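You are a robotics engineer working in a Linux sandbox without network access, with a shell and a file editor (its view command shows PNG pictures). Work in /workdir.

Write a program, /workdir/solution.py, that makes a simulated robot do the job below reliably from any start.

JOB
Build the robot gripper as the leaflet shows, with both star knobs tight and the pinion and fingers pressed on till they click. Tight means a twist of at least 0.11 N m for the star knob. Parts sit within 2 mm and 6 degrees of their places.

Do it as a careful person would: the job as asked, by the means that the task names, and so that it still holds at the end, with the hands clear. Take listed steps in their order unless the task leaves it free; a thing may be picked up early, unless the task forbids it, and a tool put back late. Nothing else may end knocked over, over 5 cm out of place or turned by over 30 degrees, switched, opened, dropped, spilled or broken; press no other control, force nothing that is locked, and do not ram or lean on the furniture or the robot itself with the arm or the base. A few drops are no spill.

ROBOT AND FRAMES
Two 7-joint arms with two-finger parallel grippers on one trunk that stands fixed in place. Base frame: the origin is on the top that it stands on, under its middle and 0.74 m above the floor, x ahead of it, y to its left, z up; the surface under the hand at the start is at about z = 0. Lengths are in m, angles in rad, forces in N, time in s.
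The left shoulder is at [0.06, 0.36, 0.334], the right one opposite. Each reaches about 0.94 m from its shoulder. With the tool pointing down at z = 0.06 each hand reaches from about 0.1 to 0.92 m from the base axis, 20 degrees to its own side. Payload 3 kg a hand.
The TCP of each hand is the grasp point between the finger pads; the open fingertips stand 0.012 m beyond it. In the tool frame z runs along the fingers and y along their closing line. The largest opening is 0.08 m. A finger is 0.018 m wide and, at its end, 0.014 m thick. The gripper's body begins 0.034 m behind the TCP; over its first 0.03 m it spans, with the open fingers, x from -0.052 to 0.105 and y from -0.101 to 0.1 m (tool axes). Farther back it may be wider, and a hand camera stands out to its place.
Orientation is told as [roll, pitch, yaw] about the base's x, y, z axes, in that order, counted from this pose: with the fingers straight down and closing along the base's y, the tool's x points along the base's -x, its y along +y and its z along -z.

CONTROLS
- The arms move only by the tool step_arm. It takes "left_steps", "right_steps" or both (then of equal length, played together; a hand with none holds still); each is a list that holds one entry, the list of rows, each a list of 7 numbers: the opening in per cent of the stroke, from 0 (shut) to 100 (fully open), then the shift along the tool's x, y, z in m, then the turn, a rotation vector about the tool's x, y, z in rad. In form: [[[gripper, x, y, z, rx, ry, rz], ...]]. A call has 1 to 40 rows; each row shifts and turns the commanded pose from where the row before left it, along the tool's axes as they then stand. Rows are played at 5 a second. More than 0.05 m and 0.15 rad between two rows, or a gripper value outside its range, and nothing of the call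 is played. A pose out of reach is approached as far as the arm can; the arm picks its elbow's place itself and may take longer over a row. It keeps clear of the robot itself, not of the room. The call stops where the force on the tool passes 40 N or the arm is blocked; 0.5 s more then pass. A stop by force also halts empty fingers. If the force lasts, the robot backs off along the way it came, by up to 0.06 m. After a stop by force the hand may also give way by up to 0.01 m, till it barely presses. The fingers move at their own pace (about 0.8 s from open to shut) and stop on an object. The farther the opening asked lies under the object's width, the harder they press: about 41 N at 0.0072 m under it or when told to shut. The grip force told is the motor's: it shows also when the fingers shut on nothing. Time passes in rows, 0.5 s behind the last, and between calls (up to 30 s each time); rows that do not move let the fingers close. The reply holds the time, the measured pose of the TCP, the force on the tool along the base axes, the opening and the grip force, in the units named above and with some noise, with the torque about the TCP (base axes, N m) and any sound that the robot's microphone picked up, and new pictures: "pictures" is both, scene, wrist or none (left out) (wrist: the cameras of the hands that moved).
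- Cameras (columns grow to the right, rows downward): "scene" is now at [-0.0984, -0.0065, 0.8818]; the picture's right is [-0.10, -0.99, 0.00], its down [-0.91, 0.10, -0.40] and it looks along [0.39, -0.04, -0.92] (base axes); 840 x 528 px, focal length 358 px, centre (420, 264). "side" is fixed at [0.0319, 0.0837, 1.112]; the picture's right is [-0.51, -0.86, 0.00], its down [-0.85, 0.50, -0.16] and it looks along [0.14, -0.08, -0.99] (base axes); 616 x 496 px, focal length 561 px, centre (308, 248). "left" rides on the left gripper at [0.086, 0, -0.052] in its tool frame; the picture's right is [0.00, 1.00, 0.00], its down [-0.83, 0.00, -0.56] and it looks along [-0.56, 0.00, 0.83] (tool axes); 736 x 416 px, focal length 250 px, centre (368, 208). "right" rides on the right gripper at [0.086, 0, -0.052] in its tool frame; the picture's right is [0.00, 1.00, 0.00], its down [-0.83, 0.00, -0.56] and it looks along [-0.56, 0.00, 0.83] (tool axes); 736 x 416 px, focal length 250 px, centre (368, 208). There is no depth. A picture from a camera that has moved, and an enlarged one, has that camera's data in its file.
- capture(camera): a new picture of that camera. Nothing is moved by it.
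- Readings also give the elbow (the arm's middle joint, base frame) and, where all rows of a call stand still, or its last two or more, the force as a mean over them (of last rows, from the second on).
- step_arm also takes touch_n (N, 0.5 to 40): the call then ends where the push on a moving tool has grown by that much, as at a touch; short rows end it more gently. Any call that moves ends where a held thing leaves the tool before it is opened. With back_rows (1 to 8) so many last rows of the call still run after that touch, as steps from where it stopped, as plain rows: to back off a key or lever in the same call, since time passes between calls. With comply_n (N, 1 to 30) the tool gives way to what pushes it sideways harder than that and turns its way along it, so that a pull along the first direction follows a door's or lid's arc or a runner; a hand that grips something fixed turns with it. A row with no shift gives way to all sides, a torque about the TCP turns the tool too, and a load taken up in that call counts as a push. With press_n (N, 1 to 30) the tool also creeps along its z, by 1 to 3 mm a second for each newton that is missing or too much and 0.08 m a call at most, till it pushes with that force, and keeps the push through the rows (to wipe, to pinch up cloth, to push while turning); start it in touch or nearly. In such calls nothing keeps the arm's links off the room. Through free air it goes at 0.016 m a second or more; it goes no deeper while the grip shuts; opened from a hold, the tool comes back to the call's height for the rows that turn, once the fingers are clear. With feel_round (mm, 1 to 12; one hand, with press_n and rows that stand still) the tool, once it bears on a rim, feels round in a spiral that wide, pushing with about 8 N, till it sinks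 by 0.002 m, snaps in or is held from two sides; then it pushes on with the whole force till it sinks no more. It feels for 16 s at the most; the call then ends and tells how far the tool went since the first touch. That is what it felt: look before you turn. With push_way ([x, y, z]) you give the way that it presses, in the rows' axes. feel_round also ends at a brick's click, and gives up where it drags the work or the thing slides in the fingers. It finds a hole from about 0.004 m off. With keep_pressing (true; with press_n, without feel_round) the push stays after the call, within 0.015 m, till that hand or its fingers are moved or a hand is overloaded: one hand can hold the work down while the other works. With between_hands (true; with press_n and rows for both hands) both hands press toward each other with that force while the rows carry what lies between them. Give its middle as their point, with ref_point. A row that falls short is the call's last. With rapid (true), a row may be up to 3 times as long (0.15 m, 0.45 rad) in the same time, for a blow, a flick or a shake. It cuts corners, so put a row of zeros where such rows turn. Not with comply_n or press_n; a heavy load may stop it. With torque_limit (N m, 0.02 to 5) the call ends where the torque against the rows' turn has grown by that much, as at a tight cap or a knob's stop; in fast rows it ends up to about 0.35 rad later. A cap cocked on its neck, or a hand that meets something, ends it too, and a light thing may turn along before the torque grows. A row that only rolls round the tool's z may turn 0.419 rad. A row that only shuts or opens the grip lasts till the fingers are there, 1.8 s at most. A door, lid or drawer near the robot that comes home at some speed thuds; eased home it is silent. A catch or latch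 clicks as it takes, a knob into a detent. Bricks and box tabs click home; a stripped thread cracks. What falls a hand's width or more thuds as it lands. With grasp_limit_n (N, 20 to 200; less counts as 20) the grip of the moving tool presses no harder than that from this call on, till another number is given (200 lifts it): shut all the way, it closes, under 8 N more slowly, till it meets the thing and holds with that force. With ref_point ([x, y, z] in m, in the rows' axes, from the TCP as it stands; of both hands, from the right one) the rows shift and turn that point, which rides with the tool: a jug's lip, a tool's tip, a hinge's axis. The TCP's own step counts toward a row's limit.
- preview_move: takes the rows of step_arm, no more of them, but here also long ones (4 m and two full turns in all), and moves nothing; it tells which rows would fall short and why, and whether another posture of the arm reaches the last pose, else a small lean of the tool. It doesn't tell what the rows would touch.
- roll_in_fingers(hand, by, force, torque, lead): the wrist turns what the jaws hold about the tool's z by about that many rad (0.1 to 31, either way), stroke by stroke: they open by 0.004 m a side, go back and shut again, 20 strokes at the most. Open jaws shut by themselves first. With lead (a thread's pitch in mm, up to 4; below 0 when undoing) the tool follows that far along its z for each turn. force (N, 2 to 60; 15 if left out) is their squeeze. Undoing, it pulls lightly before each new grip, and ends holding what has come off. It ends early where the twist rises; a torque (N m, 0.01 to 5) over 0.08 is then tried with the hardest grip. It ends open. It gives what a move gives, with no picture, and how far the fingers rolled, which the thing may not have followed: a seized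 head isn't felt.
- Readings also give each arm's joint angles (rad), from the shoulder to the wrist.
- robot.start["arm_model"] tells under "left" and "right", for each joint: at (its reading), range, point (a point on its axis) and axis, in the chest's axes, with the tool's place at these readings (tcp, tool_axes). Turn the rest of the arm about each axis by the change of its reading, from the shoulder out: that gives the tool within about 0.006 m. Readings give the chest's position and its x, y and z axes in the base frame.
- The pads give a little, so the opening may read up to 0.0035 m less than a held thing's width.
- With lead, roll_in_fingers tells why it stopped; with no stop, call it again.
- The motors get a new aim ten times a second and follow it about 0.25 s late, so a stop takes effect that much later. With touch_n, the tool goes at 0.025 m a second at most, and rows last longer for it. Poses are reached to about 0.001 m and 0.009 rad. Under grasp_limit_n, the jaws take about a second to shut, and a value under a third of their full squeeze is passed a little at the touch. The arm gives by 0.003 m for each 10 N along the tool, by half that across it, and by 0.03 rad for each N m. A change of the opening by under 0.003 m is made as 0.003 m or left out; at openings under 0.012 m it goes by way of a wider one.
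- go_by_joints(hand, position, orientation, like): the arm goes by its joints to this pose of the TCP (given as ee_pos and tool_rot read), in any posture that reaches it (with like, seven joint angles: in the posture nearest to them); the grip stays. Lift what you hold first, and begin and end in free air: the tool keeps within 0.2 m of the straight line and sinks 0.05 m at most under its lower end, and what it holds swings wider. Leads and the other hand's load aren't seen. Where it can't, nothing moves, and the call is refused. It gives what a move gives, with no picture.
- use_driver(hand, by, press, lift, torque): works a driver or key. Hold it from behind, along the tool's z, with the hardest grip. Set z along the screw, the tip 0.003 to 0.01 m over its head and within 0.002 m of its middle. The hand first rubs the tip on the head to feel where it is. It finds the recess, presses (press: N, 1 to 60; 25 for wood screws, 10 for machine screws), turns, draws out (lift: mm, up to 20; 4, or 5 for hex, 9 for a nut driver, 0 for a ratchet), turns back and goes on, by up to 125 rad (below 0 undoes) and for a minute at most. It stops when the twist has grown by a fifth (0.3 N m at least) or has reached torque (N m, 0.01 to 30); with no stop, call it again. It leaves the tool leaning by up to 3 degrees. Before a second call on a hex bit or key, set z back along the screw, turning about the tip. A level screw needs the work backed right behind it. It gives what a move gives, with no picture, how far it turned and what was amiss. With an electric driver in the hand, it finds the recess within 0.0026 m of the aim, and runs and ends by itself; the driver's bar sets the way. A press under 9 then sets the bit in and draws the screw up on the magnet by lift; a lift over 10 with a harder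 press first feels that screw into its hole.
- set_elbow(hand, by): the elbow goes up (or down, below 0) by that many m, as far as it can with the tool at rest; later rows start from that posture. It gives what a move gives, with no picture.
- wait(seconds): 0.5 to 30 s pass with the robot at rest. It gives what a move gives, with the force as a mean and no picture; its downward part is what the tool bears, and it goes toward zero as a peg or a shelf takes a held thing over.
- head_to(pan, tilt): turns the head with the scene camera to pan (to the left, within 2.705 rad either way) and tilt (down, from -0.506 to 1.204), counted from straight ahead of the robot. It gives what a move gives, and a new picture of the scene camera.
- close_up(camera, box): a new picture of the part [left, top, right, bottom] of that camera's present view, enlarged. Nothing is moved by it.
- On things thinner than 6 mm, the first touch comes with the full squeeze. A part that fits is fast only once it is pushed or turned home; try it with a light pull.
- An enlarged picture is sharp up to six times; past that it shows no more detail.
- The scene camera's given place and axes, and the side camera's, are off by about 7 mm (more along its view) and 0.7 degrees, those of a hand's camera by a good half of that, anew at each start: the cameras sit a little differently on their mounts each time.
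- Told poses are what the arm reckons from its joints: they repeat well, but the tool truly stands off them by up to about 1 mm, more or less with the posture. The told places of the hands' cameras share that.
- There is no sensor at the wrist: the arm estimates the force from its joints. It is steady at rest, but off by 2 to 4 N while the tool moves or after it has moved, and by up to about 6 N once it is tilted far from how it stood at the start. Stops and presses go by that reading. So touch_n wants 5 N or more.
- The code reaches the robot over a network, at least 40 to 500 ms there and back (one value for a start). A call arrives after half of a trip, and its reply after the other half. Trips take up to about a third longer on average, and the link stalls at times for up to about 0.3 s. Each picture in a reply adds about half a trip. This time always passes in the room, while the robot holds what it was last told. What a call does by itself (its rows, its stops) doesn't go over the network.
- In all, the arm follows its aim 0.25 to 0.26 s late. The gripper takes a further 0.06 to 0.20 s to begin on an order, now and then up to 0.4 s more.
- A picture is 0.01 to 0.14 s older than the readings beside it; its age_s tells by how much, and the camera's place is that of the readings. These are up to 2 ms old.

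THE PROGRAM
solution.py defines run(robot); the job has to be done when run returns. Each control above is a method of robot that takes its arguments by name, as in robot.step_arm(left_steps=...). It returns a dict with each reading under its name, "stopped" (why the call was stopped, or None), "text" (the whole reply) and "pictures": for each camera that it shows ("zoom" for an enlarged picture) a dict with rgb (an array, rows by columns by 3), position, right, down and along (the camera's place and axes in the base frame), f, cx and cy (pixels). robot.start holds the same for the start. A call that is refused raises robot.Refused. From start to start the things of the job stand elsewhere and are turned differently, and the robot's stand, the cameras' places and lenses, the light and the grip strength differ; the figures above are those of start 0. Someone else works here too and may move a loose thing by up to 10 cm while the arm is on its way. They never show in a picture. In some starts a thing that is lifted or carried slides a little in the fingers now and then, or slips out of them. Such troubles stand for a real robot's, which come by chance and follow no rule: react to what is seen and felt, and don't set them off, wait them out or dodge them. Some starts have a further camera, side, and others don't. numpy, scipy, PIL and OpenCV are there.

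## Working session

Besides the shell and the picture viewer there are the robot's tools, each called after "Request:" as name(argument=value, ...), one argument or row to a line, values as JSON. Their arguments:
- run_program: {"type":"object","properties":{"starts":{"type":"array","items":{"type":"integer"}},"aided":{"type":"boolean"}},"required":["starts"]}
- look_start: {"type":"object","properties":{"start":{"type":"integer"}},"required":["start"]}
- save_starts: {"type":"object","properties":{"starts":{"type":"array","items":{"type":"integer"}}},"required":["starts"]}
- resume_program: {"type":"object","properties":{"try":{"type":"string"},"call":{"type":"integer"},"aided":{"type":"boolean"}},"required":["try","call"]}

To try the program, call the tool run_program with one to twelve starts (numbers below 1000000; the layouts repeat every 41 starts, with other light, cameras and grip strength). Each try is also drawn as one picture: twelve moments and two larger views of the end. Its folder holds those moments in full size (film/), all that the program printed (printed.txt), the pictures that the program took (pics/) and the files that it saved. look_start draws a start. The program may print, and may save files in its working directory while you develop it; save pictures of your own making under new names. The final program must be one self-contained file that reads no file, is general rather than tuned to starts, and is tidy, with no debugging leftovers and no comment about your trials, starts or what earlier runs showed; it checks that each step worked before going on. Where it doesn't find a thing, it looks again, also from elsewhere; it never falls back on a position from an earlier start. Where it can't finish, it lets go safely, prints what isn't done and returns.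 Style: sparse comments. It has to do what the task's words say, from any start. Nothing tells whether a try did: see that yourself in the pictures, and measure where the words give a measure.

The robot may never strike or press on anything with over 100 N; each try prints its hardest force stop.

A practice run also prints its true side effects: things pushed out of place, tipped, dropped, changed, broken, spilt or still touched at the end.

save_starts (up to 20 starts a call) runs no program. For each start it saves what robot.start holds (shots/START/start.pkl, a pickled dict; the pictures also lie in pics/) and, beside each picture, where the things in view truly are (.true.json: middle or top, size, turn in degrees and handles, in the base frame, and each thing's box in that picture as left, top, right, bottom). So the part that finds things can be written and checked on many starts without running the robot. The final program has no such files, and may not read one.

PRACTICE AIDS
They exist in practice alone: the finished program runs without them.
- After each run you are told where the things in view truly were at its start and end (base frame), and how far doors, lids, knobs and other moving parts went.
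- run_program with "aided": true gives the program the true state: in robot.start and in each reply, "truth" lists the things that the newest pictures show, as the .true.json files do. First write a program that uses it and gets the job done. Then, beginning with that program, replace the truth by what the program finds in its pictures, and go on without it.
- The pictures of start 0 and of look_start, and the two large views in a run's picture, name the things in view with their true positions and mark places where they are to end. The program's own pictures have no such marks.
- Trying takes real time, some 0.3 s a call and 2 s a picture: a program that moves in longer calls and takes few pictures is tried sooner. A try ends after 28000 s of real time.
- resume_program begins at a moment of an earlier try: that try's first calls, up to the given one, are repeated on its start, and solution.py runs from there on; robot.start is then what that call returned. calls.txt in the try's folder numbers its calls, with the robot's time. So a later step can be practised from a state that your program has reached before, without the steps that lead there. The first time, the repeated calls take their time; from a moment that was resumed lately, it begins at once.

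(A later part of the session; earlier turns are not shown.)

```bash
cd /workdir && ls -la . src dev | head -100 && wc -l src/*.py && cat build.py && cat dev/hooks.py
```

```text
.:
total 96
drwxr-xr-x  9 agent agent  4096 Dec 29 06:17 .
drwxr-xr-x 22 root  root   4096 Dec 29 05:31 ..
-rw-r--r--  1 agent agent   527 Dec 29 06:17 build.py
drwxr-xr-x  2 agent agent  4096 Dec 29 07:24 dev
-rw-r--r--  1 agent agent   616 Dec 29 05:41 mont2.py
-rw-r--r--  1 agent agent   750 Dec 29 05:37 montage.py
drwxr-xr-x  2 agent agent  4096 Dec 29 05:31 pics
drwxr-xr-x 17 agent agent  4096 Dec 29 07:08 runs
drwxr-xr-x 46 agent agent  4096 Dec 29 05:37 shots
-rw-r--r--  1 agent agent 42874 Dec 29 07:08 solution.py
drwxr-xr-x  2 agent agent  4096 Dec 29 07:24 src
drwxr-xr-x  3 agent agent  4096 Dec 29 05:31 start0
-rw-r--r--  1 agent agent   378 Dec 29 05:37 truth.py
drwxr-xr-x  2 agent agent  4096 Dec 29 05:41 v

dev:
total 168
drwxr-xr-x 2 agent agent  4096 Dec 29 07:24 .
drwxr-xr-x 9 agent agent  4096 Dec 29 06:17 ..
-rw-r--r-- 1 agent agent  1987 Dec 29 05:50 base.py
-rw-r--r-- 1 agent agent   694 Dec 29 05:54 body.pkl
-rw-r--r-- 1 agent agent   701 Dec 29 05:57 body2.pkl
-rw-r--r-- 1 agent agent  1768 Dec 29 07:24 hooks.py
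-rw-r--r-- 1 agent agent  1752 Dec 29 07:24 lib.py
-rw-r--r-- 1 agent agent 10113 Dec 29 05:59 pmodels.py
-rw-r--r-- 1 agent agent   640 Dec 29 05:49 t1.py
-rw-r--r-- 1 agent agent   673 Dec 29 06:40 t10.py
-rw-r--r-- 1 agent agent  1015 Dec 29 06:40 t11.py
-rw-r--r-- 1 agent agent   856 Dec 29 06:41 t12.py
-rw-r--r-- 1 agent agent   654 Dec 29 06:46 t13.py
-rw-r--r-- 1 agent agent   334 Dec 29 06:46 t14.py
-rw-r--r-- 1 agent agent   570 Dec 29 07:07 t15.py
-rw-r--r-- 1 agent agent   904 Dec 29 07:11 t16.py
-rw-r--r-- 1 agent agent  1072 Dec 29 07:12 t17.py
-rw-r--r-- 1 agent agent   985 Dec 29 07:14 t18.py
-rw-r--r-- 1 agent agent  1328 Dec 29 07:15 t19.py
-rw-r--r-- 1 agent agent  1068 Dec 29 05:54 t2.py
-rw-r--r-- 1 agent agent   784 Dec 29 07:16 t20.py
-rw-r--r-- 1 agent agent   908 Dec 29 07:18 t21.py
-rw-r--r-- 1 agent agent   501 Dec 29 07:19 t22.py
-rw-r--r-- 1 agent agent   539 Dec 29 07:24 t23.py
-rw-r--r-- 1 agent agent  1496 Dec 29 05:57 t3.py
-rw-r--r-- 1 agent agent  1527 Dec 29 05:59 t4.py
-rw-r--r-- 1 agent agent  1184 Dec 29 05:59 t5.py
-rw-r--r-- 1 agent agent   731 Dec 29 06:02 t6.py
-rw-r--r-- 1 agent agent   930 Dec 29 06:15 t7.py
-rw-r--r-- 1 agent agent   515 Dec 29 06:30 t8.py
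-rw-r--r-- 1 agent agent   686 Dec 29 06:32 t9.py
-rw-r--r-- 1 agent agent   771 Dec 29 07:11 tr.py
-rw-r--r-- 1 agent agent  2885 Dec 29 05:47 tri.py
-rw-r--r-- 1 agent agent   218 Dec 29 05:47 util.py
-rw-r--r-- 1 agent agent  8432 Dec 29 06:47 x0.py
-rw-r--r-- 1 agent agent  1983 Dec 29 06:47 x1.py
-rw-r--r-- 1 agent agent  1252 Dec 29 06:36 x2.py
-rw-r--r-- 1 agent agent   410 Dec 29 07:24 x3.py

src:
total 96
drwxr-xr-x 2 agent agent  4096 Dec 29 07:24 .
drwxr-xr-x 9 agent agent  4096 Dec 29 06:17 ..
-rw-r--r-- 1 agent agent  1640 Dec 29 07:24 00_head.py
-rw-r--r-- 1 agent agent  5174 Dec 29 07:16 10_shape.py
-rw-r--r-- 1 agent agent  5803 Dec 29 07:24 15_parts.py
-rw-r--r-- 1 agent agent  9181 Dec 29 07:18 20_fit.py
-rw-r--r-- 1 agent agent 10709 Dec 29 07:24 25_find.py
-rw-r--r-- 1 agent agent  2775 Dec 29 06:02 30_kin.py
-rw-r--r-- 1 agent agent  1991 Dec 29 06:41 35_balls.py
-rw-r--r-- 1 agent agent  6619 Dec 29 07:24 40_space.py
-rw-r--r-- 1 agent agent  5491 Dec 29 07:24 50_arm.py
-rw-r--r-- 1 agent agent  4254 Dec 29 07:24 60_rig.py
-rw-r--r-- 1 agent agent  9652 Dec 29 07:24 65_scout.py
   84 src/00_head.py
  119 src/10_shape.py
  118 src/15_parts.py
  172 src/20_fit.py
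  210 src/25_find.py
   56 src/30_kin.py
   38 src/35_balls.py
  138 src/40_space.py
  126 src/50_arm.py
  103 src/60_rig.py
  176 src/65_scout.py
 1340 total
"""build.py [final] [extra files]: concatenates src into solution.py"""
import glob, sys
final = 'final' in sys.argv
text = ''.join(open(f).read() for f in sorted(glob.glob('/workdir/src/[0-9]*.py')))
if final:
    text = ''.join(l for l in text.splitlines(True) if '#DEV' not in l)
else:
    text += open('/workdir/dev/hooks.py').read()
    for f in sys.argv[1:]:
        text += '\n\n' + open(f).read()
compile(text, 'solution.py', 'exec')
open('/workdir/solution.py', 'w').write(text)
print(len(text.splitlines()), 'lines')


import os, pickle, time as _time, json as _json
np.set_printoptions(precision=3, suppress=True, linewidth=200)
_LOG = open("log.txt", "w") if not os.path.exists("/workdir/dev/OFFLINE_" + str(os.getpid())) else None
_S = {"calls": 0, "t": 0.0, "pic": 0, "truth": []}


def note(*a):
    line = " ".join(str(x) for x in a)
    if _LOG:
        _LOG.write(f"[{_S['calls']} t{_S['t']:.0f}] {line}\n"); _LOG.flush()


def say(*a):
    note(*a); print(f"[{_S['calls']}]", *a)


def trace(control, arguments, reply):
    _S["calls"] += 1
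    _S["t"] = reply.get("time", _S["t"])
    if reply.get("truth"): _S["truth"] = reply["truth"]
    if control not in ("close_up", "capture"):
        extra = [l for l in reply["text"].splitlines() if not l.startswith(("left_", "right_", "time", "chest", "head pan", "left joints", "right joints"))]
        extra = " | ".join(extra)
        if extra.strip(): note("      >", control, {k: v for k, v in arguments.items() if not k.endswith("steps") and k not in ("like", "position", "orientation")}, extra[:500])


def snap(name, view, items):
    im = view.rgb[..., ::-1].copy()
    for k, (shape, T) in enumerate(items):
        idx, uv, n, w = view.edges(shape, T, margin=0)
        for p in uv[::2]:
            cv2.circle(im, (int(round(p[0] * 16)), int(round(p[1] * 16))), 12, [(0, 255, 0), (255, 0, 255), (255, 255, 0), (0, 255, 255)][k % 4], -1, cv2.LINE_AA, 4)
    if view.tool is not None: im = im[::-1, ::-1]
    cv2.imwrite(f"s{_S['calls']:04d}_{name}.jpg", im, [cv2.IMWRITE_JPEG_QUALITY, 90])
    pickle.dump(dict(told=view.told, T=view.T, f=view.f, c=view.c, tool=view.tool, poses=[T for _, T in items]), open(f"s{_S['calls']:04d}_{name}.pkl", "wb"))
VERBOSE = False


def mm(x): return np.round(np.asarray(x) * 1000, 1)
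```

```bash
cd /workdir && cat src/00_head.py src/10_shape.py src/15_parts.py
```

```text
"""Builds the robot gripper kit. Part frames and models are in mm, everything else in m."""
import itertools
import math
from collections import namedtuple

import cv2
import numpy as np
from scipy.sparse.csgraph import dijkstra
from scipy.spatial import ConvexHull
from scipy.spatial.distance import cdist
from scipy.spatial.transform import Rotation

MM = 0.001
PI = math.pi
X, Y, Z = np.eye(3)
UP = Z
DOWN = np.diag([-1.0, 1.0, -1.0])
HANDS = ("left", "right")


# ---------------------------------------------------------------- poses

def pose(p=(0, 0, 0), R=None):
    T = np.eye(4)
    T[:3, 3] = p
    if R is not None:
        T[:3, :3] = R
    return T


def turn(v):
    return cv2.Rodrigues(np.array(v, float))[0]


def rotvec(R):
    return Rotation.from_matrix(R).as_rotvec()


def rz(a):
    return turn((0, 0, a))


def at(x=0.0, y=0.0, z=0.0, yaw=0.0):
    return pose(np.array([x, y, z]) * MM, rz(yaw))


def inv(T):
    return pose(-T[:3, :3].T @ T[:3, 3], T[:3, :3].T)


def put(T, P):
    return np.asarray(P) @ T[:3, :3].T + T[:3, 3]


def nudge(T, d):
    """Shifts and turns T along its own axes."""
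    return T @ pose(d[:3], turn(d[3:]))


def offset(A, B):
    """The nudge that takes A to B."""
    D = inv(A) @ B
    return np.r_[D[:3, 3], rotvec(D[:3, :3])]


def lifted(T, h):
    return pose(UP * h) @ T


def heading(T):
    return math.atan2(T[1, 0], T[0, 0])


def wrap(a, period=2 * PI):
    return (a + period / 2) % period - period / 2


def unit(v):
    return v / np.maximum(np.linalg.norm(v, axis=-1, keepdims=True), 1e-12)


def dist(a, b=0.0):
    return float(np.linalg.norm(np.asarray(a) - b))


# ---------------------------------------------------------------- part models

def rect(x0, x1, y0, y1, z, r=0.0, n=4):
    if not r:
        return np.array([[x1, y1, z], [x0, y1, z], [x0, y0, z], [x1, y0, z]], float)
    hubs = rect(x0 + r, x1 - r, y0 + r, y1 - r, z)
    arcs = [(k + np.linspace(0, 1, n + 1)) * PI / 2 for k in range(4)]
    return np.vstack([c + r * np.c_[np.cos(a), np.sin(a), 0 * a] for c, a in zip(hubs, arcs)])


def block(x0, x1, y0, y1, z0, z1, bevel=0.0, r=0.0):
    """Rings of a box whose top edge is bevelled inward (outward below 0, as at a hole's mouth)."""
    rings = [rect(x0, x1, y0, y1, z0, r), rect(x0, x1, y0, y1, z1 - abs(bevel), r)]
    if bevel:
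        rings.append(rect(x0 + bevel, x1 - bevel, y0 + bevel, y1 - bevel, z1, r and max(r - bevel, 0.3)))
    return rings


def lathe(x, y, profile, n=32):
    a = np.arange(n) * 2 * PI / n
    return [np.c_[x + r * np.cos(a), y + r * np.sin(a), z + 0 * a] for r, z in profile]


def planes(points):
    return np.unique(np.round(ConvexHull(points).equations, 7), axis=0)


def span(hull, P, D):
    """Where the rays P + t D enter and leave a convex hull."""
    gap = P @ hull[:, :3].T + hull[:, 3]
    rate = D @ hull[:, :3].T
    rate[np.abs(rate) < 1e-9] = 1e-9
    t = -gap / rate
    return np.where(rate < 0, t, -np.inf).max(1), np.where(rate > 0, t, np.inf).min(1)


class Shape:
    """A part as lofted solids and holes, with sample points along its edges."""

    def __init__(self, spacing=1.0):
        self.spacing, self.lumps, self.solids, self.holes, self.rows = spacing * MM, [], [], [], []

    def add(self, rings, hole=False, solid=True, mute=(), ribs=True, frame=None):
        V = np.array(rings) * MM
        W = np.roll(V, -1, 1)
        side = unit(np.cross(W[:-1] - V[:-1] + W[1:] - V[1:], V[1:] - V[:-1] + W[1:] - W[:-1]))
        cap = np.broadcast_to(UP, V[:1].shape)
        faces = np.concatenate([-cap, -side if hole else side, cap])
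        edges = [(V[k], W[k], faces[k], faces[k + 1]) for k in range(len(V)) if k not in mute]
        if ribs:
            edges += [(V[k - 1], V[k], np.roll(faces[k], 1, 0), faces[k]) for k in range(1, len(V))]
        F = np.eye(4) if frame is None else frame
        corners = put(F, V.reshape(-1, 3))
        if hole:
            self.holes.append(planes(corners))
        else:
            self.lumps.append(corners)
            self.solids += [(corners, planes(corners))] * solid
        for group in edges:
            for a, b, n1, n2 in zip(*group):
                n = max(1, round(dist(a, b) / self.spacing))
                for t in (np.arange(n) + 0.5) / n:
                    self.rows.append(np.r_[put(F, a + t * (b - a)), F[:3, :3] @ unit(b - a), F[:3, :3] @ n1,
                                           F[:3, :3] @ n2, dist(a, b) / n / MM, len(self.holes) * hole])
        return self

    def done(self):
        A = self.rows = np.array(self.rows)
        self.P, self.tangent, self.n1, self.n2 = A[:, 0:3], A[:, 3:6], A[:, 6:9], A[:, 9:12]
        self.length, self.hole = A[:, 12], A[:, 13]
        self.crease = (self.n1 * self.n2).sum(1) < 0.85
        self.corners = np.vstack(self.lumps)
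        self.low, self.high = self.corners.min(0), self.corners.max(0)
        self.middle = (self.low + self.high) / 2
        self.radius = dist(self.high, self.low) / 2
        return self

    def hides(self, P, eye):
        D = unit(eye - P)
        hidden = np.zeros(len(P), bool)
        for corners, hull in self.solids:
            hub = corners.mean(0)
            near = np.linalg.norm(np.cross(hub - P, D), axis=1) < np.linalg.norm(corners - hub, axis=1).max()
            near &= ~hidden
            enter, leave = span(hull + [0, 0, 0, 0.03 * MM], P[near], D[near])
            hidden[near] = leave > np.maximum(enter, 0.05 * MM)
        return hidden

    def outline(self, T, eye, others=()):
        """Indices of the samples that can be seen from eye."""
        e = put(inv(T), eye)
        f1, f2 = ((e - self.P) * self.n1).sum(1) > 0, ((e - self.P) * self.n2).sum(1) > 0
        idx = np.flatnonzero((f1 ^ f2) | (self.crease & f1 & f2))
        P = self.P[idx]
        for k, hull in enumerate(self.holes):
            inside = self.hole[idx] == k + 1
            D = unit(e - P[inside])
            P[inside] += D * np.clip(span(hull - [0, 0, 0, 0.01 * MM], P[inside], D)[1], 0, 0.05)[:, None]
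        seen = ~self.hides(P, e)
        for shape, S in others:
            seen[seen] = ~shape.hides(put(inv(S) @ T, P[seen]), put(inv(S), eye))
        return idx[seen]


def merged(members):
    """One shape from several (shape, frame)."""
    whole = Shape()
    for shape, T in members:
        rows = shape.rows.copy()
        rows[:, :12] = (rows[:, :12].reshape(-1, 3) @ T[:3, :3].T).reshape(-1, 12)
        rows[:, :3] += T[:3, 3]
        rows[:, 13] += (shape.hole > 0) * len(whole.holes)
        whole.rows += list(rows)
        whole.lumps += [put(T, corners) for corners in shape.lumps]
        whole.solids += [(put(T, corners), hull @ inv(T)) for corners, hull in shape.solids]
        whole.holes += [hull @ inv(T) for hull in shape.holes]
    return whole.done()


def body_shape():
    s = Shape(1.5).add(block(-74, 74, -28, 28, 1.3, 30, r=7))
    s.add(block(-30.3, 10.3, -10.3, 10.3, 3.6, 30, -1.2), hole=True)
    s.add(block(-48.4, -38.9, -10.3, 10.3, 30, 35, 1.2)).add(block(21.9, 48.4, -10.3, 10.3, 30, 35, 1.2))
    for F in (at(), at(yaw=PI)):
        s.add(block(-52, 52, 24.27, 28, 30, 37, 1.2), frame=F).add(block(48.3, 52, -24.3, 24.3, 30, 37, 1.2), frame=F)
        s.add(lathe(64, 0, [(2.5, 30), (2.5, 58.5), (1.5, 60)], 16), frame=F, mute=(1, 2))
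    return s.done()


def servo_shape():
    s = Shape().add(block(-20, 20, -10, 10, 0.6, 33.1, 0.6, 1.5)).add(block(-27, 27, -9, 9, 26, 28, r=2.2))
    s.add(lathe(10, 0, [(6.1, 33), (6.1, 33.9)]), mute=(0,))
    s.add(lathe(10, 0, [(3, 34), (3, 40), (2.12, 40.9)], 24), mute=(0,))
    s.add(block(-20.1, 20.1, -10.1, 10.1, 11.6, 24.7, r=1.5), solid=False, ribs=False)
    for x, y in itertools.product((-24.05, 24.05), (-5, 5)):
        s.add(lathe(x, y, [(1.92, 28), (1.92, 28.05)], 16), solid=False, mute=(0,), ribs=False)
    return s.done()


def pinion_shape():
    def tooth(root, waist, tip, z):
        half = np.array([[13.3, tip, z], [11.65, waist, z], [10.1, root, z]])
        return np.vstack([half, half[::-1] * [1, -1, 1]])

    s = Shape().add(lathe(0, 0, [(10.1, 0), (10.1, 8)]), mute=(0,), ribs=False)
    s.add(lathe(0, 0, [(3.06, 0), (3.06, 8)]), hole=True, mute=(0,), ribs=False)
    for k in range(16):
        s.add([tooth(1.19, 1.14, 0.35, 0), tooth(1.19, 1.14, 0.35, 6.4), tooth(0.39, 0.39, 0.15, 8)],
              frame=at(yaw=k * PI / 8), mute=(1,))
    return s.done()


def rack_shape():
    def tooth(root, tip, z):
        return np.array([[tip, 8.25, z], [-tip, 8.25, z], [-root, 5.1, z], [root, 5.1, z]])

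    s = Shape().add(block(-36, 36, -5.1, 5.1, 0.5, 17)).add(block(24, 36, -3.5, 3.5, 17, 23.9))
    s.add(block(25.5, 34.5, -3.5, 3.5, 23.9, 35.9, 1.1))
    for k in range(14):
        s.add([tooth(1.9, 0.44, 0.5), tooth(1.9, 0.44, 15.6), tooth(0.66, 0.1, 17.2)],
              frame=at((k - 6.5) * 1.5 * PI), mute=(1,))
    return s.done()


def spacer_shape():
    s = Shape().add(lathe(0, 0, [(6, 0.45), (6, 17.7), (5.7, 18)], 48), mute=(1,))
    return s.add(lathe(0, 0, [(2.85, 0), (2.85, 17.16), (3.69, 18)]), hole=True, mute=(0,), ribs=False).done()


def cover_shape():
    s = Shape(1.5).add(block(-74, 74, -28, 28, 0.05, 5, r=7))
    for F in (at(), at(yaw=PI)):
        s.add(lathe(64, 0, [(2.84, 0), (2.84, 4.2), (3.65, 5)], 24), hole=True, ribs=False, mute=(0,), frame=F)
        s.add(block(10.5, 49.6, -23, -15.1, 0, 5, -0.84), hole=True, mute=(0,), frame=F)
    return s.done()


def knob_shape():
    def star(valley, flank, spread, peak, z):
        a = (np.arange(6)[:, None] * PI / 3 + [-PI / 6, -spread, 0, spread]).ravel()
        r = np.tile([valley, flank, peak, flank], 6)
        return np.c_[r * np.cos(a), r * np.sin(a), z + 0 * a]

    s = Shape().add([star(8.48, 9.23, 0.315, 10.49, 4.2), star(8.48, 9.23, 0.315, 10.49, 12.4),
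                     star(8.3, 9.43, 0.258, 9.83, 13)], solid=False, mute=(1,))
    s.add(lathe(0, 0, [(8.2, 4.2), (8.2, 12.95)], 12), mute=(0, 1), ribs=False)
    s.add(lathe(0, 0, [(6, 0), (6, 4.2)], 12), mute=(0, 1), ribs=False)
    return s.add(lathe(0, 0, [(2.8, 0), (2.8, 12.43), (3.37, 13)]), hole=True, mute=(0,), ribs=False).done()


def finger_shape():
    s = Shape().add(block(-8.5, 8.5, -8, 26.5, 0, 16, 0.8)).add(block(-4, 4, -7, 7, 16, 56, 1.4))
    socket = pose((0, 19 * MM, 0), turn((0, PI, 0)))
    return s.add(block(-4.62, 4.62, -3.63, 3.63, -12, 0, -1.04), hole=True, frame=socket).done()


def tip_shape():
    s = Shape().add(block(-7.33, 7.33, -10.3, 10.3, 0, 28, 1.45, 2.6))
    return s.add(block(-4.2, 4.2, -7.2, 7.2, -24, 0, -1.0), hole=True, frame=pose(R=turn((0, PI, 0)))).done()


SHAPES = {"body": body_shape(), "servo": servo_shape(), "pinion": pinion_shape(), "rack": rack_shape(),
          "spacer": spacer_shape(), "cover": cover_shape(), "knob": knob_shape(), "finger": finger_shape(),
          "tip": tip_shape()}

JAW = (Shape(3).add([rect(-9.3, 9.3, 0.2, 16, -4.5), rect(-9.3, 9.3, 0.2, 14.5, 12.3)])
       .add([rect(-10, 10, 10, 29, -40), rect(-10, 10, 14, 28, -20), rect(-9.3, 9.3, 8, 16, -4.5)]).done())
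BULK = {"body": [(-74, 74, -28, 28, 0, 37), (61.5, 66.5, -2.5, 2.5, 37, 60), (-66.5, -61.5, -2.5, 2.5, 37, 60)],
        "servo": [(-27, 27, -10, 10, 0, 34), (7, 13, -3, 3, 34, 41)],
        "pinion": [(-12.5, 12.5, -12.5, 12.5, 0, 8)],
        "rack": [(-36, 36, -5.1, 8.3, 0, 17), (24, 36, -3.5, 3.5, 17, 36)],
        "spacer": [(-6, 6, -6, 6, 0, 18)],
        "cover": [(-74, 74, -28, 28, 0, 5)],
        "knob": [(-10, 10, -10, 10, 0, 13)],
        "finger": [(-8.5, 8.5, -8, 26.5, 0, 16), (-4, 4, -7, 7, 16, 56)],
        "tip": [(-7.4, 7.4, -10.3, 10.3, 0, 28)]}
SPINS = {"pinion": 16, "spacer": 16, "knob": 6, "tip": 2, "cover": 2}
SIDES = {"servo": (Y, -Y, X, -X, -Z), "pinion": (X + Y / 5, -Z), "rack": (Y, -Y, -Z), "spacer": (X,), "knob": (Y, -Z),
         "finger": (X, -X, Y, -Y), "tip": (X, Y, -Z)}


def rests(kind):
    """The poses in which a part can lie on the table, upright first."""
    shape, bulk = SHAPES[kind], np.array(BULK[kind]).reshape(-1, 3, 2) * MM
    centre = np.average(bulk.mean(2), 0, np.diff(bulk).prod((1, 2)))
    hull = planes(shape.corners)
    feet = centre - (hull[:, :3] @ centre + hull[:, 3])[:, None] * hull[:, :3]
    stable = hull[(feet @ hull[:, :3].T + hull[:, 3]).max(1) < 1e-6]
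    found = [at(z=12), at()] if kind == "cover" else [at()]
    for side in SIDES.get(kind, ()):
        *down, height = stable[(stable[:, :3] @ side).argmin()]
        found.append(pose(-height * UP, Rotation.align_vectors([-UP], [down])[0].as_matrix()))
    return found


RESTS = {kind: rests(kind) for kind in SHAPES}
```

```bash
cd /workdir && cat src/20_fit.py src/25_find.py
```

```text
# ---------------------------------------------------------------- fitting models to pictures

class View:
    """A picture, its camera's true pose (x right, y down, z along) and the shapes that screen things in it."""

    def __init__(self, picture, mount=np.zeros(6), tool=None, screens=()):
        self.rgb, self.tool, self.screens, self.maps = picture["rgb"], tool, list(screens), {}
        self.told = pose(picture["position"], Rotation.from_matrix(
            np.c_[picture["right"], picture["down"], picture["along"]]).as_matrix())
        self.f, self.c = picture["f"], np.array([picture["cx"], picture["cy"]]) - 0.5
        self.size = np.array(self.rgb.shape[1::-1])
        self.lab = cv2.cvtColor(cv2.GaussianBlur(self.rgb.astype(np.float32) / 255, (0, 0), 0.9), cv2.COLOR_RGB2LAB)
        self.remount(mount)

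    def remount(self, mount):
        self.T = nudge(self.told, mount)
        self.eye = self.T[:3, 3]

    def project(self, P):
        Q = (np.asarray(P) - self.eye) @ self.T[:3, :3]
        return self.c + self.f * Q[..., :2] / np.maximum(Q[..., 2:], 1e-3)

    def ground(self, uv, z=0.0):
        """Where the rays through these pixels meet the height z."""
        q = (np.asarray(uv, float) - self.c) / self.f
        D = q[..., :1] * self.T[:3, 0] + q[..., 1:] * self.T[:3, 1] + self.T[:3, 2]
        return self.eye + D * (z - self.eye[2]) / np.minimum(D[..., 2:], -1e-3)

    def scale(self, P):
        """Pixels per metre at P."""
        return self.f / np.maximum((np.asarray(P) - self.eye) @ self.T[:3, 2], 1e-3)

    def shows(self, uv, margin=0.0):
        return ((uv > margin) & (uv < self.size - 1 - margin)).all(-1)

    def edges(self, shape, T, margin=4):
        """The model's visible samples: index, pixel, direction across the edge and weight."""
        idx = shape.outline(T, self.eye, self.screens)
        P = put(T, shape.P[idx])
        uv = self.project(P)
        along = self.project(P + 1e-4 * shape.tangent[idx] @ T[:3, :3].T) - uv
        weight = shape.length[idx] * np.minimum(1, np.linalg.norm(along, axis=1) / (1e-4 * self.scale(P)))
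        keep = self.shows(uv, margin)
        return idx[keep], uv[keep], (unit(along)[:, ::-1] * [1, -1])[keep], weight[keep]


class Match:
    """The picture edges found within reach of a model's edges."""

    def __init__(self, view, shape, T, reach):
        idx, uv, normal, weight = view.edges(shape, T)
        self.view, self.total, self.px = view, weight.sum(), float(view.scale(put(T, shape.middle)))
        window = max(reach * self.px, 1.5)
        s = np.arange(-math.ceil(window) - 2, math.ceil(window) + 2.1, 0.5)
        strength = np.zeros((len(idx), len(s) - 2))
        if len(idx):
            line = uv[:, None] + s[:, None] * normal[:, None]
            side = (normal[:, ::-1] * [1, -1])[:, None]
            colour = sum(cv2.remap(view.lab, (line + k * side).astype(np.float32), None, cv2.INTER_CUBIC,
                                   borderMode=cv2.BORDER_REPLICATE) for k in (-1.5, 0, 1.5)) / 3
            strength = np.linalg.norm(colour[:, 2:] - colour[:, :-2], axis=2)
        a, b, c, s = strength[:, :-2], strength[:, 1:-1], strength[:, 2:], s[2:-2]
        merit = np.where((b >= a) & (b > c) & (np.abs(s) <= window + 0.5), b / (b + 2) * np.exp(-(s / window) ** 2), 0)
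        rows, k = np.arange(len(idx)), merit.argmax(1)
        a, b, c = a[rows, k], b[rows, k], c[rows, k]
        shift = s[k] + 0.25 * (a - c) / np.minimum(a - 2 * b + c, -1e-6)
        ok = (merit[rows, k] > 0) & (b > 0.45)
        self.idx, self.P, self.normal = idx[ok], shape.P[idx[ok]], normal[ok]
        self.level = ((uv * normal).sum(1) + shift)[ok]
        self.weight = (weight * b ** 2 / (b ** 2 + 1))[ok]

    def errors(self, T):
        return ((self.view.project(put(T, self.P)) * self.normal).sum(1) - self.level) / self.px

    def support(self, T, tolerance=0.15 * MM):
        return float(self.weight @ np.exp(-(self.errors(T) / max(tolerance, 0.8 / self.px)) ** 2))


def solve(errors, weight, x, sigma, tolerance, rounds=3):
    """Robust least squares, with x held near 0 by a prior of that sigma."""
    free = np.flatnonzero(sigma)
    for _ in range(rounds):
        e = errors(x)
        J = np.stack([(errors(x + 1e-6 * (np.arange(len(x)) == i)) - e) / 1e-6 for i in free], 1)
        w = weight / (1 + (e / tolerance) ** 2) ** 2 / (0.25 * MM) ** 2
        prior = 1 / np.asarray(sigma)[free] ** 2
        x = x.copy()
        x[free] -= np.linalg.solve(J.T * w @ J + np.diag(prior), J.T @ (w * e) + prior * x[free])
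    return x


def refine(views, shape, T0, sigma, start=None, reaches=(0.9, 0.5, 0.3, 0.2)):
    """The pose near T0 that best fits the edges, and the share of the model's edges that it explains."""
    x = np.zeros(6) if start is None else offset(T0, start) * (np.asarray(sigma) > 0)
    for reach in np.array(reaches) * MM:
        found = [Match(v, shape, nudge(T0, x), reach) for v in views]
        weight = np.concatenate([m.weight for m in found])
        if len(weight) < 10:
            return T0, 0.0
        tolerance = max(reach * 0.6, 0.7 / min(m.px for m in found))
        x = solve(lambda y: np.concatenate([m.errors(nudge(T0, y)) for m in found]), weight, x, sigma, tolerance)
    T = nudge(T0, x)
    return T, sum(m.support(T) for m in found) / sum(m.total for m in found)


def edge_maps(view, grain, P):
    """Edge strength in 8 directions, on a copy of the picture with pixels of about that grain."""
    k = min(1.0, 1.2 ** -round(math.log(grain * float(view.scale(P)), 1.2)))
    if k not in view.maps:
        lab = cv2.resize(view.lab, None, fx=k, fy=k, interpolation=cv2.INTER_AREA)
        gx, gy = cv2.Sobel(lab, -1, 1, 0) / 8, cv2.Sobel(lab, -1, 0, 1) / 8
        xx, xy, yy = (np.einsum("ijk,ijk->ij", a, b) for a, b in ((gx, gx), (gx, gy), (gy, gy)))
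        raw = np.sqrt(np.abs([xx * math.cos(a) ** 2 + xy * math.sin(2 * a) + yy * math.sin(a) ** 2
                              for a in np.arange(8) * PI / 8]))
        net = np.maximum(raw - 0.7 * np.roll(raw, 4, 0), 0)
        view.maps[k] = np.pad(net / (net + 2.5), ((0, 0), (1, 1), (1, 1)))
    return view.maps[k], k


def sweep(view, shape, T0, ranges, grain, keep):
    """Tries a grid of nudges of T0 and gives the best few distinct poses."""
    idx, uv, normal, weight = view.edges(shape, T0, margin=-20)
    if len(idx) < 10:
        return []
    pick = np.searchsorted(np.cumsum(weight), (np.arange(260) + 0.5) / 260 * weight.sum())
    P, uv, normal = shape.P[idx[pick]], uv[pick], normal[pick]
    maps, k = edge_maps(view, grain, put(T0, shape.middle))
    J = np.stack([view.project(put(nudge(T0, d), P)) - uv for d in np.eye(6) * 1e-4]) * 1e4 * k
    steps = 1.5 / np.maximum(np.sqrt((J ** 2).sum(2).mean(1)), 1e-6)
    axes = [np.linspace(-r, r, 2 * math.ceil(r / s) + 1) for r, s in zip(ranges, steps)]
    grid = np.stack(np.meshgrid(*axes, indexing="ij"), -1).reshape(-1, 6).astype(np.float32)
    way = np.round(np.arctan2(normal[:, 1], normal[:, 0]) * 8 / PI).astype(int) % 8
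    base, J = ((uv + 0.5) * k + 1).astype(np.float32), J.astype(np.float32)
    score = np.concatenate([
        maps[way, np.clip((base[:, 1] + g @ J[..., 1]).astype(np.int32), 0, maps.shape[1] - 1),
             np.clip((base[:, 0] + g @ J[..., 0]).astype(np.int32), 0, maps.shape[2] - 1)].mean(1)
        for g in np.array_split(grid, len(grid) // 2000 + 1)])
    best = []
    while len(best) < keep and score.max() > (0.8 * best[0][0] if best else 0):
        i = score.argmax()
        best.append((score[i], nudge(T0, grid[i].astype(float))))
        score[(np.abs(grid - grid[i]) <= 1.6 * steps).all(1)] = 0
    return [T for _, T in best]


def locate(view, shape, T0, ranges, sigma, grain=0.5 * MM, keep=3):
    fits = [refine([view], shape, T0, sigma, T) for T in sweep(view, shape, T0, ranges, grain, keep)]
    return max(fits, key=lambda f: f[1], default=(T0, 0.0))


def hand_eye(views, shape, T0):
    """A camera's error of mounting, and the pose of a thing on the table that it saw from several sides."""
    found = []
    for view in views:
        T, quality = locate(view, shape, T0, (0.016, 0.016, 0.004, 0, 0, 0.06), (0.02, 0.02, 0.006, 0.02, 0.02, 0.1),
                            grain=1.2 * MM)
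        T, quality = locate(view, shape, T, (0.002, 0.002, 0.002, 0, 0, 0.01), (0.01, 0.01, 0.006, 0.02, 0.02, 0.05))
        note("  calibration view", round(quality, 2), np.round(offset(T0, T) * 1000, 1))  #DEV
        if quality > 0.45:
            found.append(Match(view, shape, T, 0.2 * MM))
    if len(found) < 3:
        return None

    def errors(x):
        return np.concatenate([m.errors(m.view.T @ inv(nudge(m.view.told, x[6:])) @ nudge(T0, x[:6])) for m in found])

    x, sigma = np.zeros(12), [0.05, 0.05, 0, 0, 0, 0.3] + [0.005] * 3 + [0.01] * 3
    for tolerance in (0.05, 0.003, 0.001):
        x = solve(errors, np.concatenate([m.weight for m in found]) / 20, x, sigma, tolerance)
    note("  mount", np.round(x[6:] * 1000, 2), "residual", np.round(np.median(np.abs(errors(x))) * 1000, 3))  #DEV
    return (x[6:], nudge(T0, x[:6])) if np.median(np.abs(errors(x))) < 0.5 * MM else None


# ---------------------------------------------------------------- finding things by colour and outline

PAINT = {"body": "grey", "servo": "grey", "pinion": "yellow", "rack": "blue", "spacer": "grey", "cover": "green",
         "knob": "grey", "finger": "orange", "tip": "red"}


def tints(view):
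    L = np.log(cv2.GaussianBlur(view.rgb.astype(np.float32), (0, 0), 1.0) + 6)
    return np.dstack([L[..., 0] - L[..., 1], L[..., 2] - L[..., 1], L.mean(2)])


def table_tone(view):
    """The tint of the table between the arms."""
    P = np.array(list(itertools.product(np.linspace(0.15, 0.35, 30), np.linspace(-0.2, 0.2, 30), [0])))
    return np.median(sample(tints(view), view.project(P)), 0)


def sample(image, uv):
    h, w = image.shape[:2]
    return image[np.clip(uv[..., 1] + 0.5, 0, h - 1).astype(int), np.clip(uv[..., 0] + 0.5, 0, w - 1).astype(int)]


def colours(view, tone):
    """Masks of the colours in a picture, judged against the table."""
    F = tints(view)
    some = F[::4, ::4].reshape(-1, 3)
    for radius in (0.08, 0.05, 0.04):
        near = some[np.linalg.norm(some[:, :2] - tone[:2], axis=1) < radius]
        tone = np.median(near, 0) if len(near) > 500 else tone
    u, v, light = np.moveaxis(F - tone, 2, 0)
    wood = (np.hypot(u - 0.01, v + 0.01) < 0.075) & (light > -1.0)
    card = ~wood & (v < -0.04) & (v > -0.4) & (u > 0.04) & (u < 0.26)
    return {"wood": wood, "card": card, "brown": wood | card, "dark": light < -0.7,
            "grey": (v > 0.09) & (u > -0.35) & (u < 0.6 * v - 0.06) | (light < -1.2) & (np.abs(u) < 0.3),
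            "yellow": (v < -0.55) & (u < 0.25) & (u > -0.2), "orange": (v < -0.4) & (u > 0.25),
            "red": (u > 0.65) & (v > -0.25), "green": (u < -0.5) & (v < 0.15), "blue": (u < -0.32) & (v > 0.45)}


def disc(radius):
    return cv2.getStructuringElement(cv2.MORPH_ELLIPSE, (2 * round(radius) + 1,) * 2)


def silhouette(view, shape, T, size, corner=0, k=1.0):
    mask = np.zeros(size, np.uint8)
    for lump in shape.lumps:
        uv = np.clip((view.project(put(T, lump)) - corner + 0.5) * k - 0.5, -4000, 4000)
        cv2.fillConvexPoly(mask, cv2.convexHull(np.round(uv * 16).astype(np.int32)), 1, cv2.LINE_8, 4)
    return mask


def islands(view, mask, wood, least, most, shore):
    """The patches of the mask that lie on the table and whose area is in that range, with their places."""
    px = float(view.scale(view.ground(view.size / 2)))
    mask = cv2.morphologyEx(mask.astype(np.uint8), cv2.MORPH_CLOSE, disc(min(1.5 * MM * px, 10)))
    _, labels, stats, middles = cv2.connectedComponentsWithStats(mask)
    for n, (area, middle) in enumerate(zip(stats[1:, 4], middles[1:]), 1):
        P = view.ground(middle, 0.01)
        px = float(view.scale(P))
        if least < area / px ** 2 < most and -0.08 < P[0] < 0.72 and dist(P, view.eye) < 1.3:
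            patch = (labels == n).astype(np.uint8)
            inner, outer = (cv2.dilate(patch, np.ones((2 * round(r * px) + 1,) * 2)) for r in (0.004, 0.009))
            if wood[outer > inner].sum() > shore * (outer > inner).sum():
                yield patch, P


def guesses(view, patch, P, shape, ways, spins):
    """(overlap, index of the resting way, pose) for the poses whose outline best covers the patch."""
    px = float(view.scale(P))
    k = min(1.0, 24 / (shape.radius * px))
    pad = round(2.6 * shape.radius * px)
    x, y, w, h = cv2.boundingRect(patch)
    field = cv2.resize(np.pad(patch[y:y + h, x:x + w], pad).astype(np.float32), None, fx=k, fy=k,
                       interpolation=cv2.INTER_AREA)
    found = []
    for n, rest in enumerate(ways):
        period = 2 * PI / (spins if abs(rest[2, 2]) > 0.999 else 1)
        for yaw in np.arange(0, period - 0.01, PI / 12):
            T = pose(R=rz(yaw)) @ rest
            middle = put(T, shape.middle)
            T[:3, 3] += view.ground(view.project(P), middle[2]) - middle
            corner = view.project(P) - pad / 2
            stamp = silhouette(view, shape, T, (round(pad * k),) * 2, corner, k).astype(np.float32)
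            _, common, _, place = cv2.minMaxLoc(cv2.GaussianBlur(cv2.matchTemplate(field, stamp, cv2.TM_CCORR), (3, 3), 0))
            shift = np.array(place) / k + [x - pad, y - pad] - corner
            T[:3, 3] += view.ground(view.project(P) + shift, middle[2]) - put(T, shape.middle)
            found.append((common / (field.sum() + stamp.sum() - common), n, T))
    return sorted(found, key=lambda g: -g[0])


def slide(view, shape, T, reach, spin, sink=0.0003, keep=3):
    """Fits a thing that lies on the table."""
    frame = pose(put(T, shape.middle))
    L = inv(frame) @ T
    found, quality = locate(view, merged([(shape, L)]), frame, (reach, reach, 0, 0, 0, spin),
                            (0.01, 0.01, sink, 0, 0, 2 * spin), max(0.5 * MM, reach / 12), keep)
    return found @ L, quality


def triangulate(steep, low, shape, T, spin):
    """Betters a pose found in a steep view by a second view from low down."""
    frame = pose(put(T, shape.middle))
    L = inv(frame) @ T
    shape = merged([(shape, L)])
    near, quality = locate(low, shape, frame, (0.002, 0.002, 0, 0, 0, 0), (0.003, 0.003, 0, 0, 0, spin))
    if quality < 0.15:
        return T, quality
    found = [Match(steep, shape, frame, 0.2 * MM), Match(low, shape, near, 0.2 * MM)]
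    x = solve(lambda y: np.concatenate([m.errors(nudge(frame, y)) for m in found]),
              np.concatenate([m.weight / m.weight.sum() * 20 for m in found]), np.zeros(6),
              (0.01, 0.01, 0.001, 0, 0, spin), 0.002)
    note("  low", round(quality, 2), mm(offset(frame, near)), "joint", mm(x))  #DEV
    return nudge(frame, x) @ L, quality


def spot(view, masks, kind, shape=None, near=None):
    """(merit, pose) for each part of that kind in the picture, the best first."""
    mask = masks[PAINT[kind]] if shape is None else ~masks["wood"]
    shape = shape or SHAPES[kind]
    sizes = np.sort(shape.high - shape.low)
    # Bare metal mirrors the table, so a spacer's patch shows only a bit of it.
    shiny = kind == "spacer"
    found = []
    for patch, P in islands(view, mask, masks["wood"], sizes[0] * sizes[1] * (0.08 if shiny else 0.4),
                            sizes[1] * sizes[2] * (1.5 if shiny else 4.5), 0.65 if shiny else 0.35):
        dark = masks["dark"][patch > 0].mean() > 0.45
        if near is not None and dist(P[:2], near[:2]) > 0.15 or kind in ("servo", "knob", "spacer") and dark == shiny:
            continue
        options = guesses(view, patch, P, shape, RESTS[kind], 48 if shiny else SPINS.get(kind, 1))
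        tried, fits = [], []
        for overlap, n, T in options:
            angles = [dist(offset(T, S)[3:]) for m, S in tried if m == n]
            if shiny:
                skip = any(not 0.3 < a < PI - 0.3 for a in angles)
            else:
                skip = overlap < max(0.45, options[0][0] - 0.15) or len(angles) == 3 or min(angles, default=1) < 0.3
            if not skip:
                tried.append((n, T))
                spin = 0.3 * n if shiny else min(0.2, 1.2 * PI / SPINS.get(kind, 1))
                T, quality = slide(view, shape, T, 0.007 if shiny else 0.002 + shape.radius / 20, spin, keep=2)
                in_view = view.shows(view.project(put(T, shape.P))).mean()
                fits.append((quality * in_view ** 2 * (1 if shiny else min(1, overlap / 0.8)) * (1 if n else 1.1), T))
                note("      guess", kind, np.round(P[:2], 3), n, round(float(overlap), 2), round(quality, 2)) if VERBOSE else None  #DEV
        found += sorted(fits, key=lambda f: -f[0])[:1]
    return sorted(found, key=lambda f: -f[0])


def pairs(a, b, across, n):
    """Points on both sides of the line from a to b."""
    return np.stack([np.linspace(a, b, n) + s * np.array(across) for s in (-1, 1)], 1)


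def leaflet_marks(d):
    lines = [pairs((0, -200, 0), (0, 200, 0), (-d, 0, 0), 40)]
    lines += [pairs((4, s * 210, 11), (30, s * 210, 82), (0, s * d, 0), 5) for s in (1, -1)]
    face = pairs((8, -200, 22), (8, 200, 22), (0, 0, 0), 20)
    return [(np.vstack(lines), "grey", "wood", 1.0), (face, "wood", "wood", -1.0)]


def carton_marks(d):
    ring = np.stack([lathe(27, 0, [(54.5 + s * d, 140)], 24)[0] for s in (-1, 1)], 1)
    foot = [pairs((-95, s * 105, 0), (95, s * 105, 0), (0, s * d, 0), 10) for s in (1, -1)]
    foot += [pairs((-105, -95, 0), (-105, 95, 0), (-d, 0, 0), 10)]
    return [(ring, "orange", "brown", 1.0), (np.vstack(foot), "card", "wood", 0.5)]


def probe(view, masks, marks, middle, reach, step):
    """The score and (x, y, heading) of the best place within reach for a thing whose colour changes at the marks."""
    xs, ys, yaws = (c + np.linspace(-r, r, 2 * math.ceil(r / s) + 1) for c, r, s in zip(middle, reach, step))
    places = np.array(list(itertools.product(xs, ys, [0])))
    scores = np.zeros((len(yaws), len(places)))
    for score, yaw in zip(scores, yaws):
        for points, inner, outer, weight in marks:
            uv = view.project(places[:, None, None] + points * MM @ rz(yaw).T)
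            hit = sample(masks[inner], uv[:, :, 0]) & sample(masks[outer], uv[:, :, 1]) & view.shows(uv).all(2)
            score += weight * hit.mean(1)
    k, n = np.nonzero(scores > scores.max() - 0.012)
    return scores.max(), np.median(np.c_[places[n, :2], yaws[k]], 0)


class Bulky:
    """A leaflet on its stand, or the stack of cartons."""

    def __init__(self, kind, place):
        self.kind, self.T, self.rough = kind, pose((*place[:2], 0), rz(place[2])), False
        self.marks = leaflet_marks if kind == "leaflet" else carton_marks

    def boxes(self):
        if self.kind == "carton":
            return [box(self.T, -112, 112, -112, 112, 0, 140)]
        return [box(self.T @ pose(R=turn((0, 0.35, 0))), 0, 60, -210, 210, 0, 282), box(self.T, 97, 193, -210, 210, 0, 265)]

    def refit(self, view, masks):
        score, place = probe(view, masks, self.marks(3), (*self.T[:2, 3], heading(self.T)), (0.02, 0.02, 0.06),
                             (0.002, 0.004, 0.01))
        note("  refit", self.kind, round(score, 2), mm(place - (*self.T[:2, 3], heading(self.T))))  #DEV
        if score > 0.15:
            self.T = pose((*place[:2], 0), rz(place[2]))


def bulky_things(view, masks):
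    """(score, thing) for the leaflets and cartons in a wide picture."""
    found = []
    for kind, marks, step in (("leaflet", leaflet_marks, (0.01, 0.02, 0.05)), ("carton", carton_marks, (0.015, 0.015, 0.1))):
        for y in np.arange(-1.0, 1.1, 0.25):
            score, place = probe(view, masks, marks(9), (0.47, y, 0), (0.16, 0.13, 0.2), step)
            if score > 0.35:
                found.append((score, Bulky(kind, place)))
    return found
```

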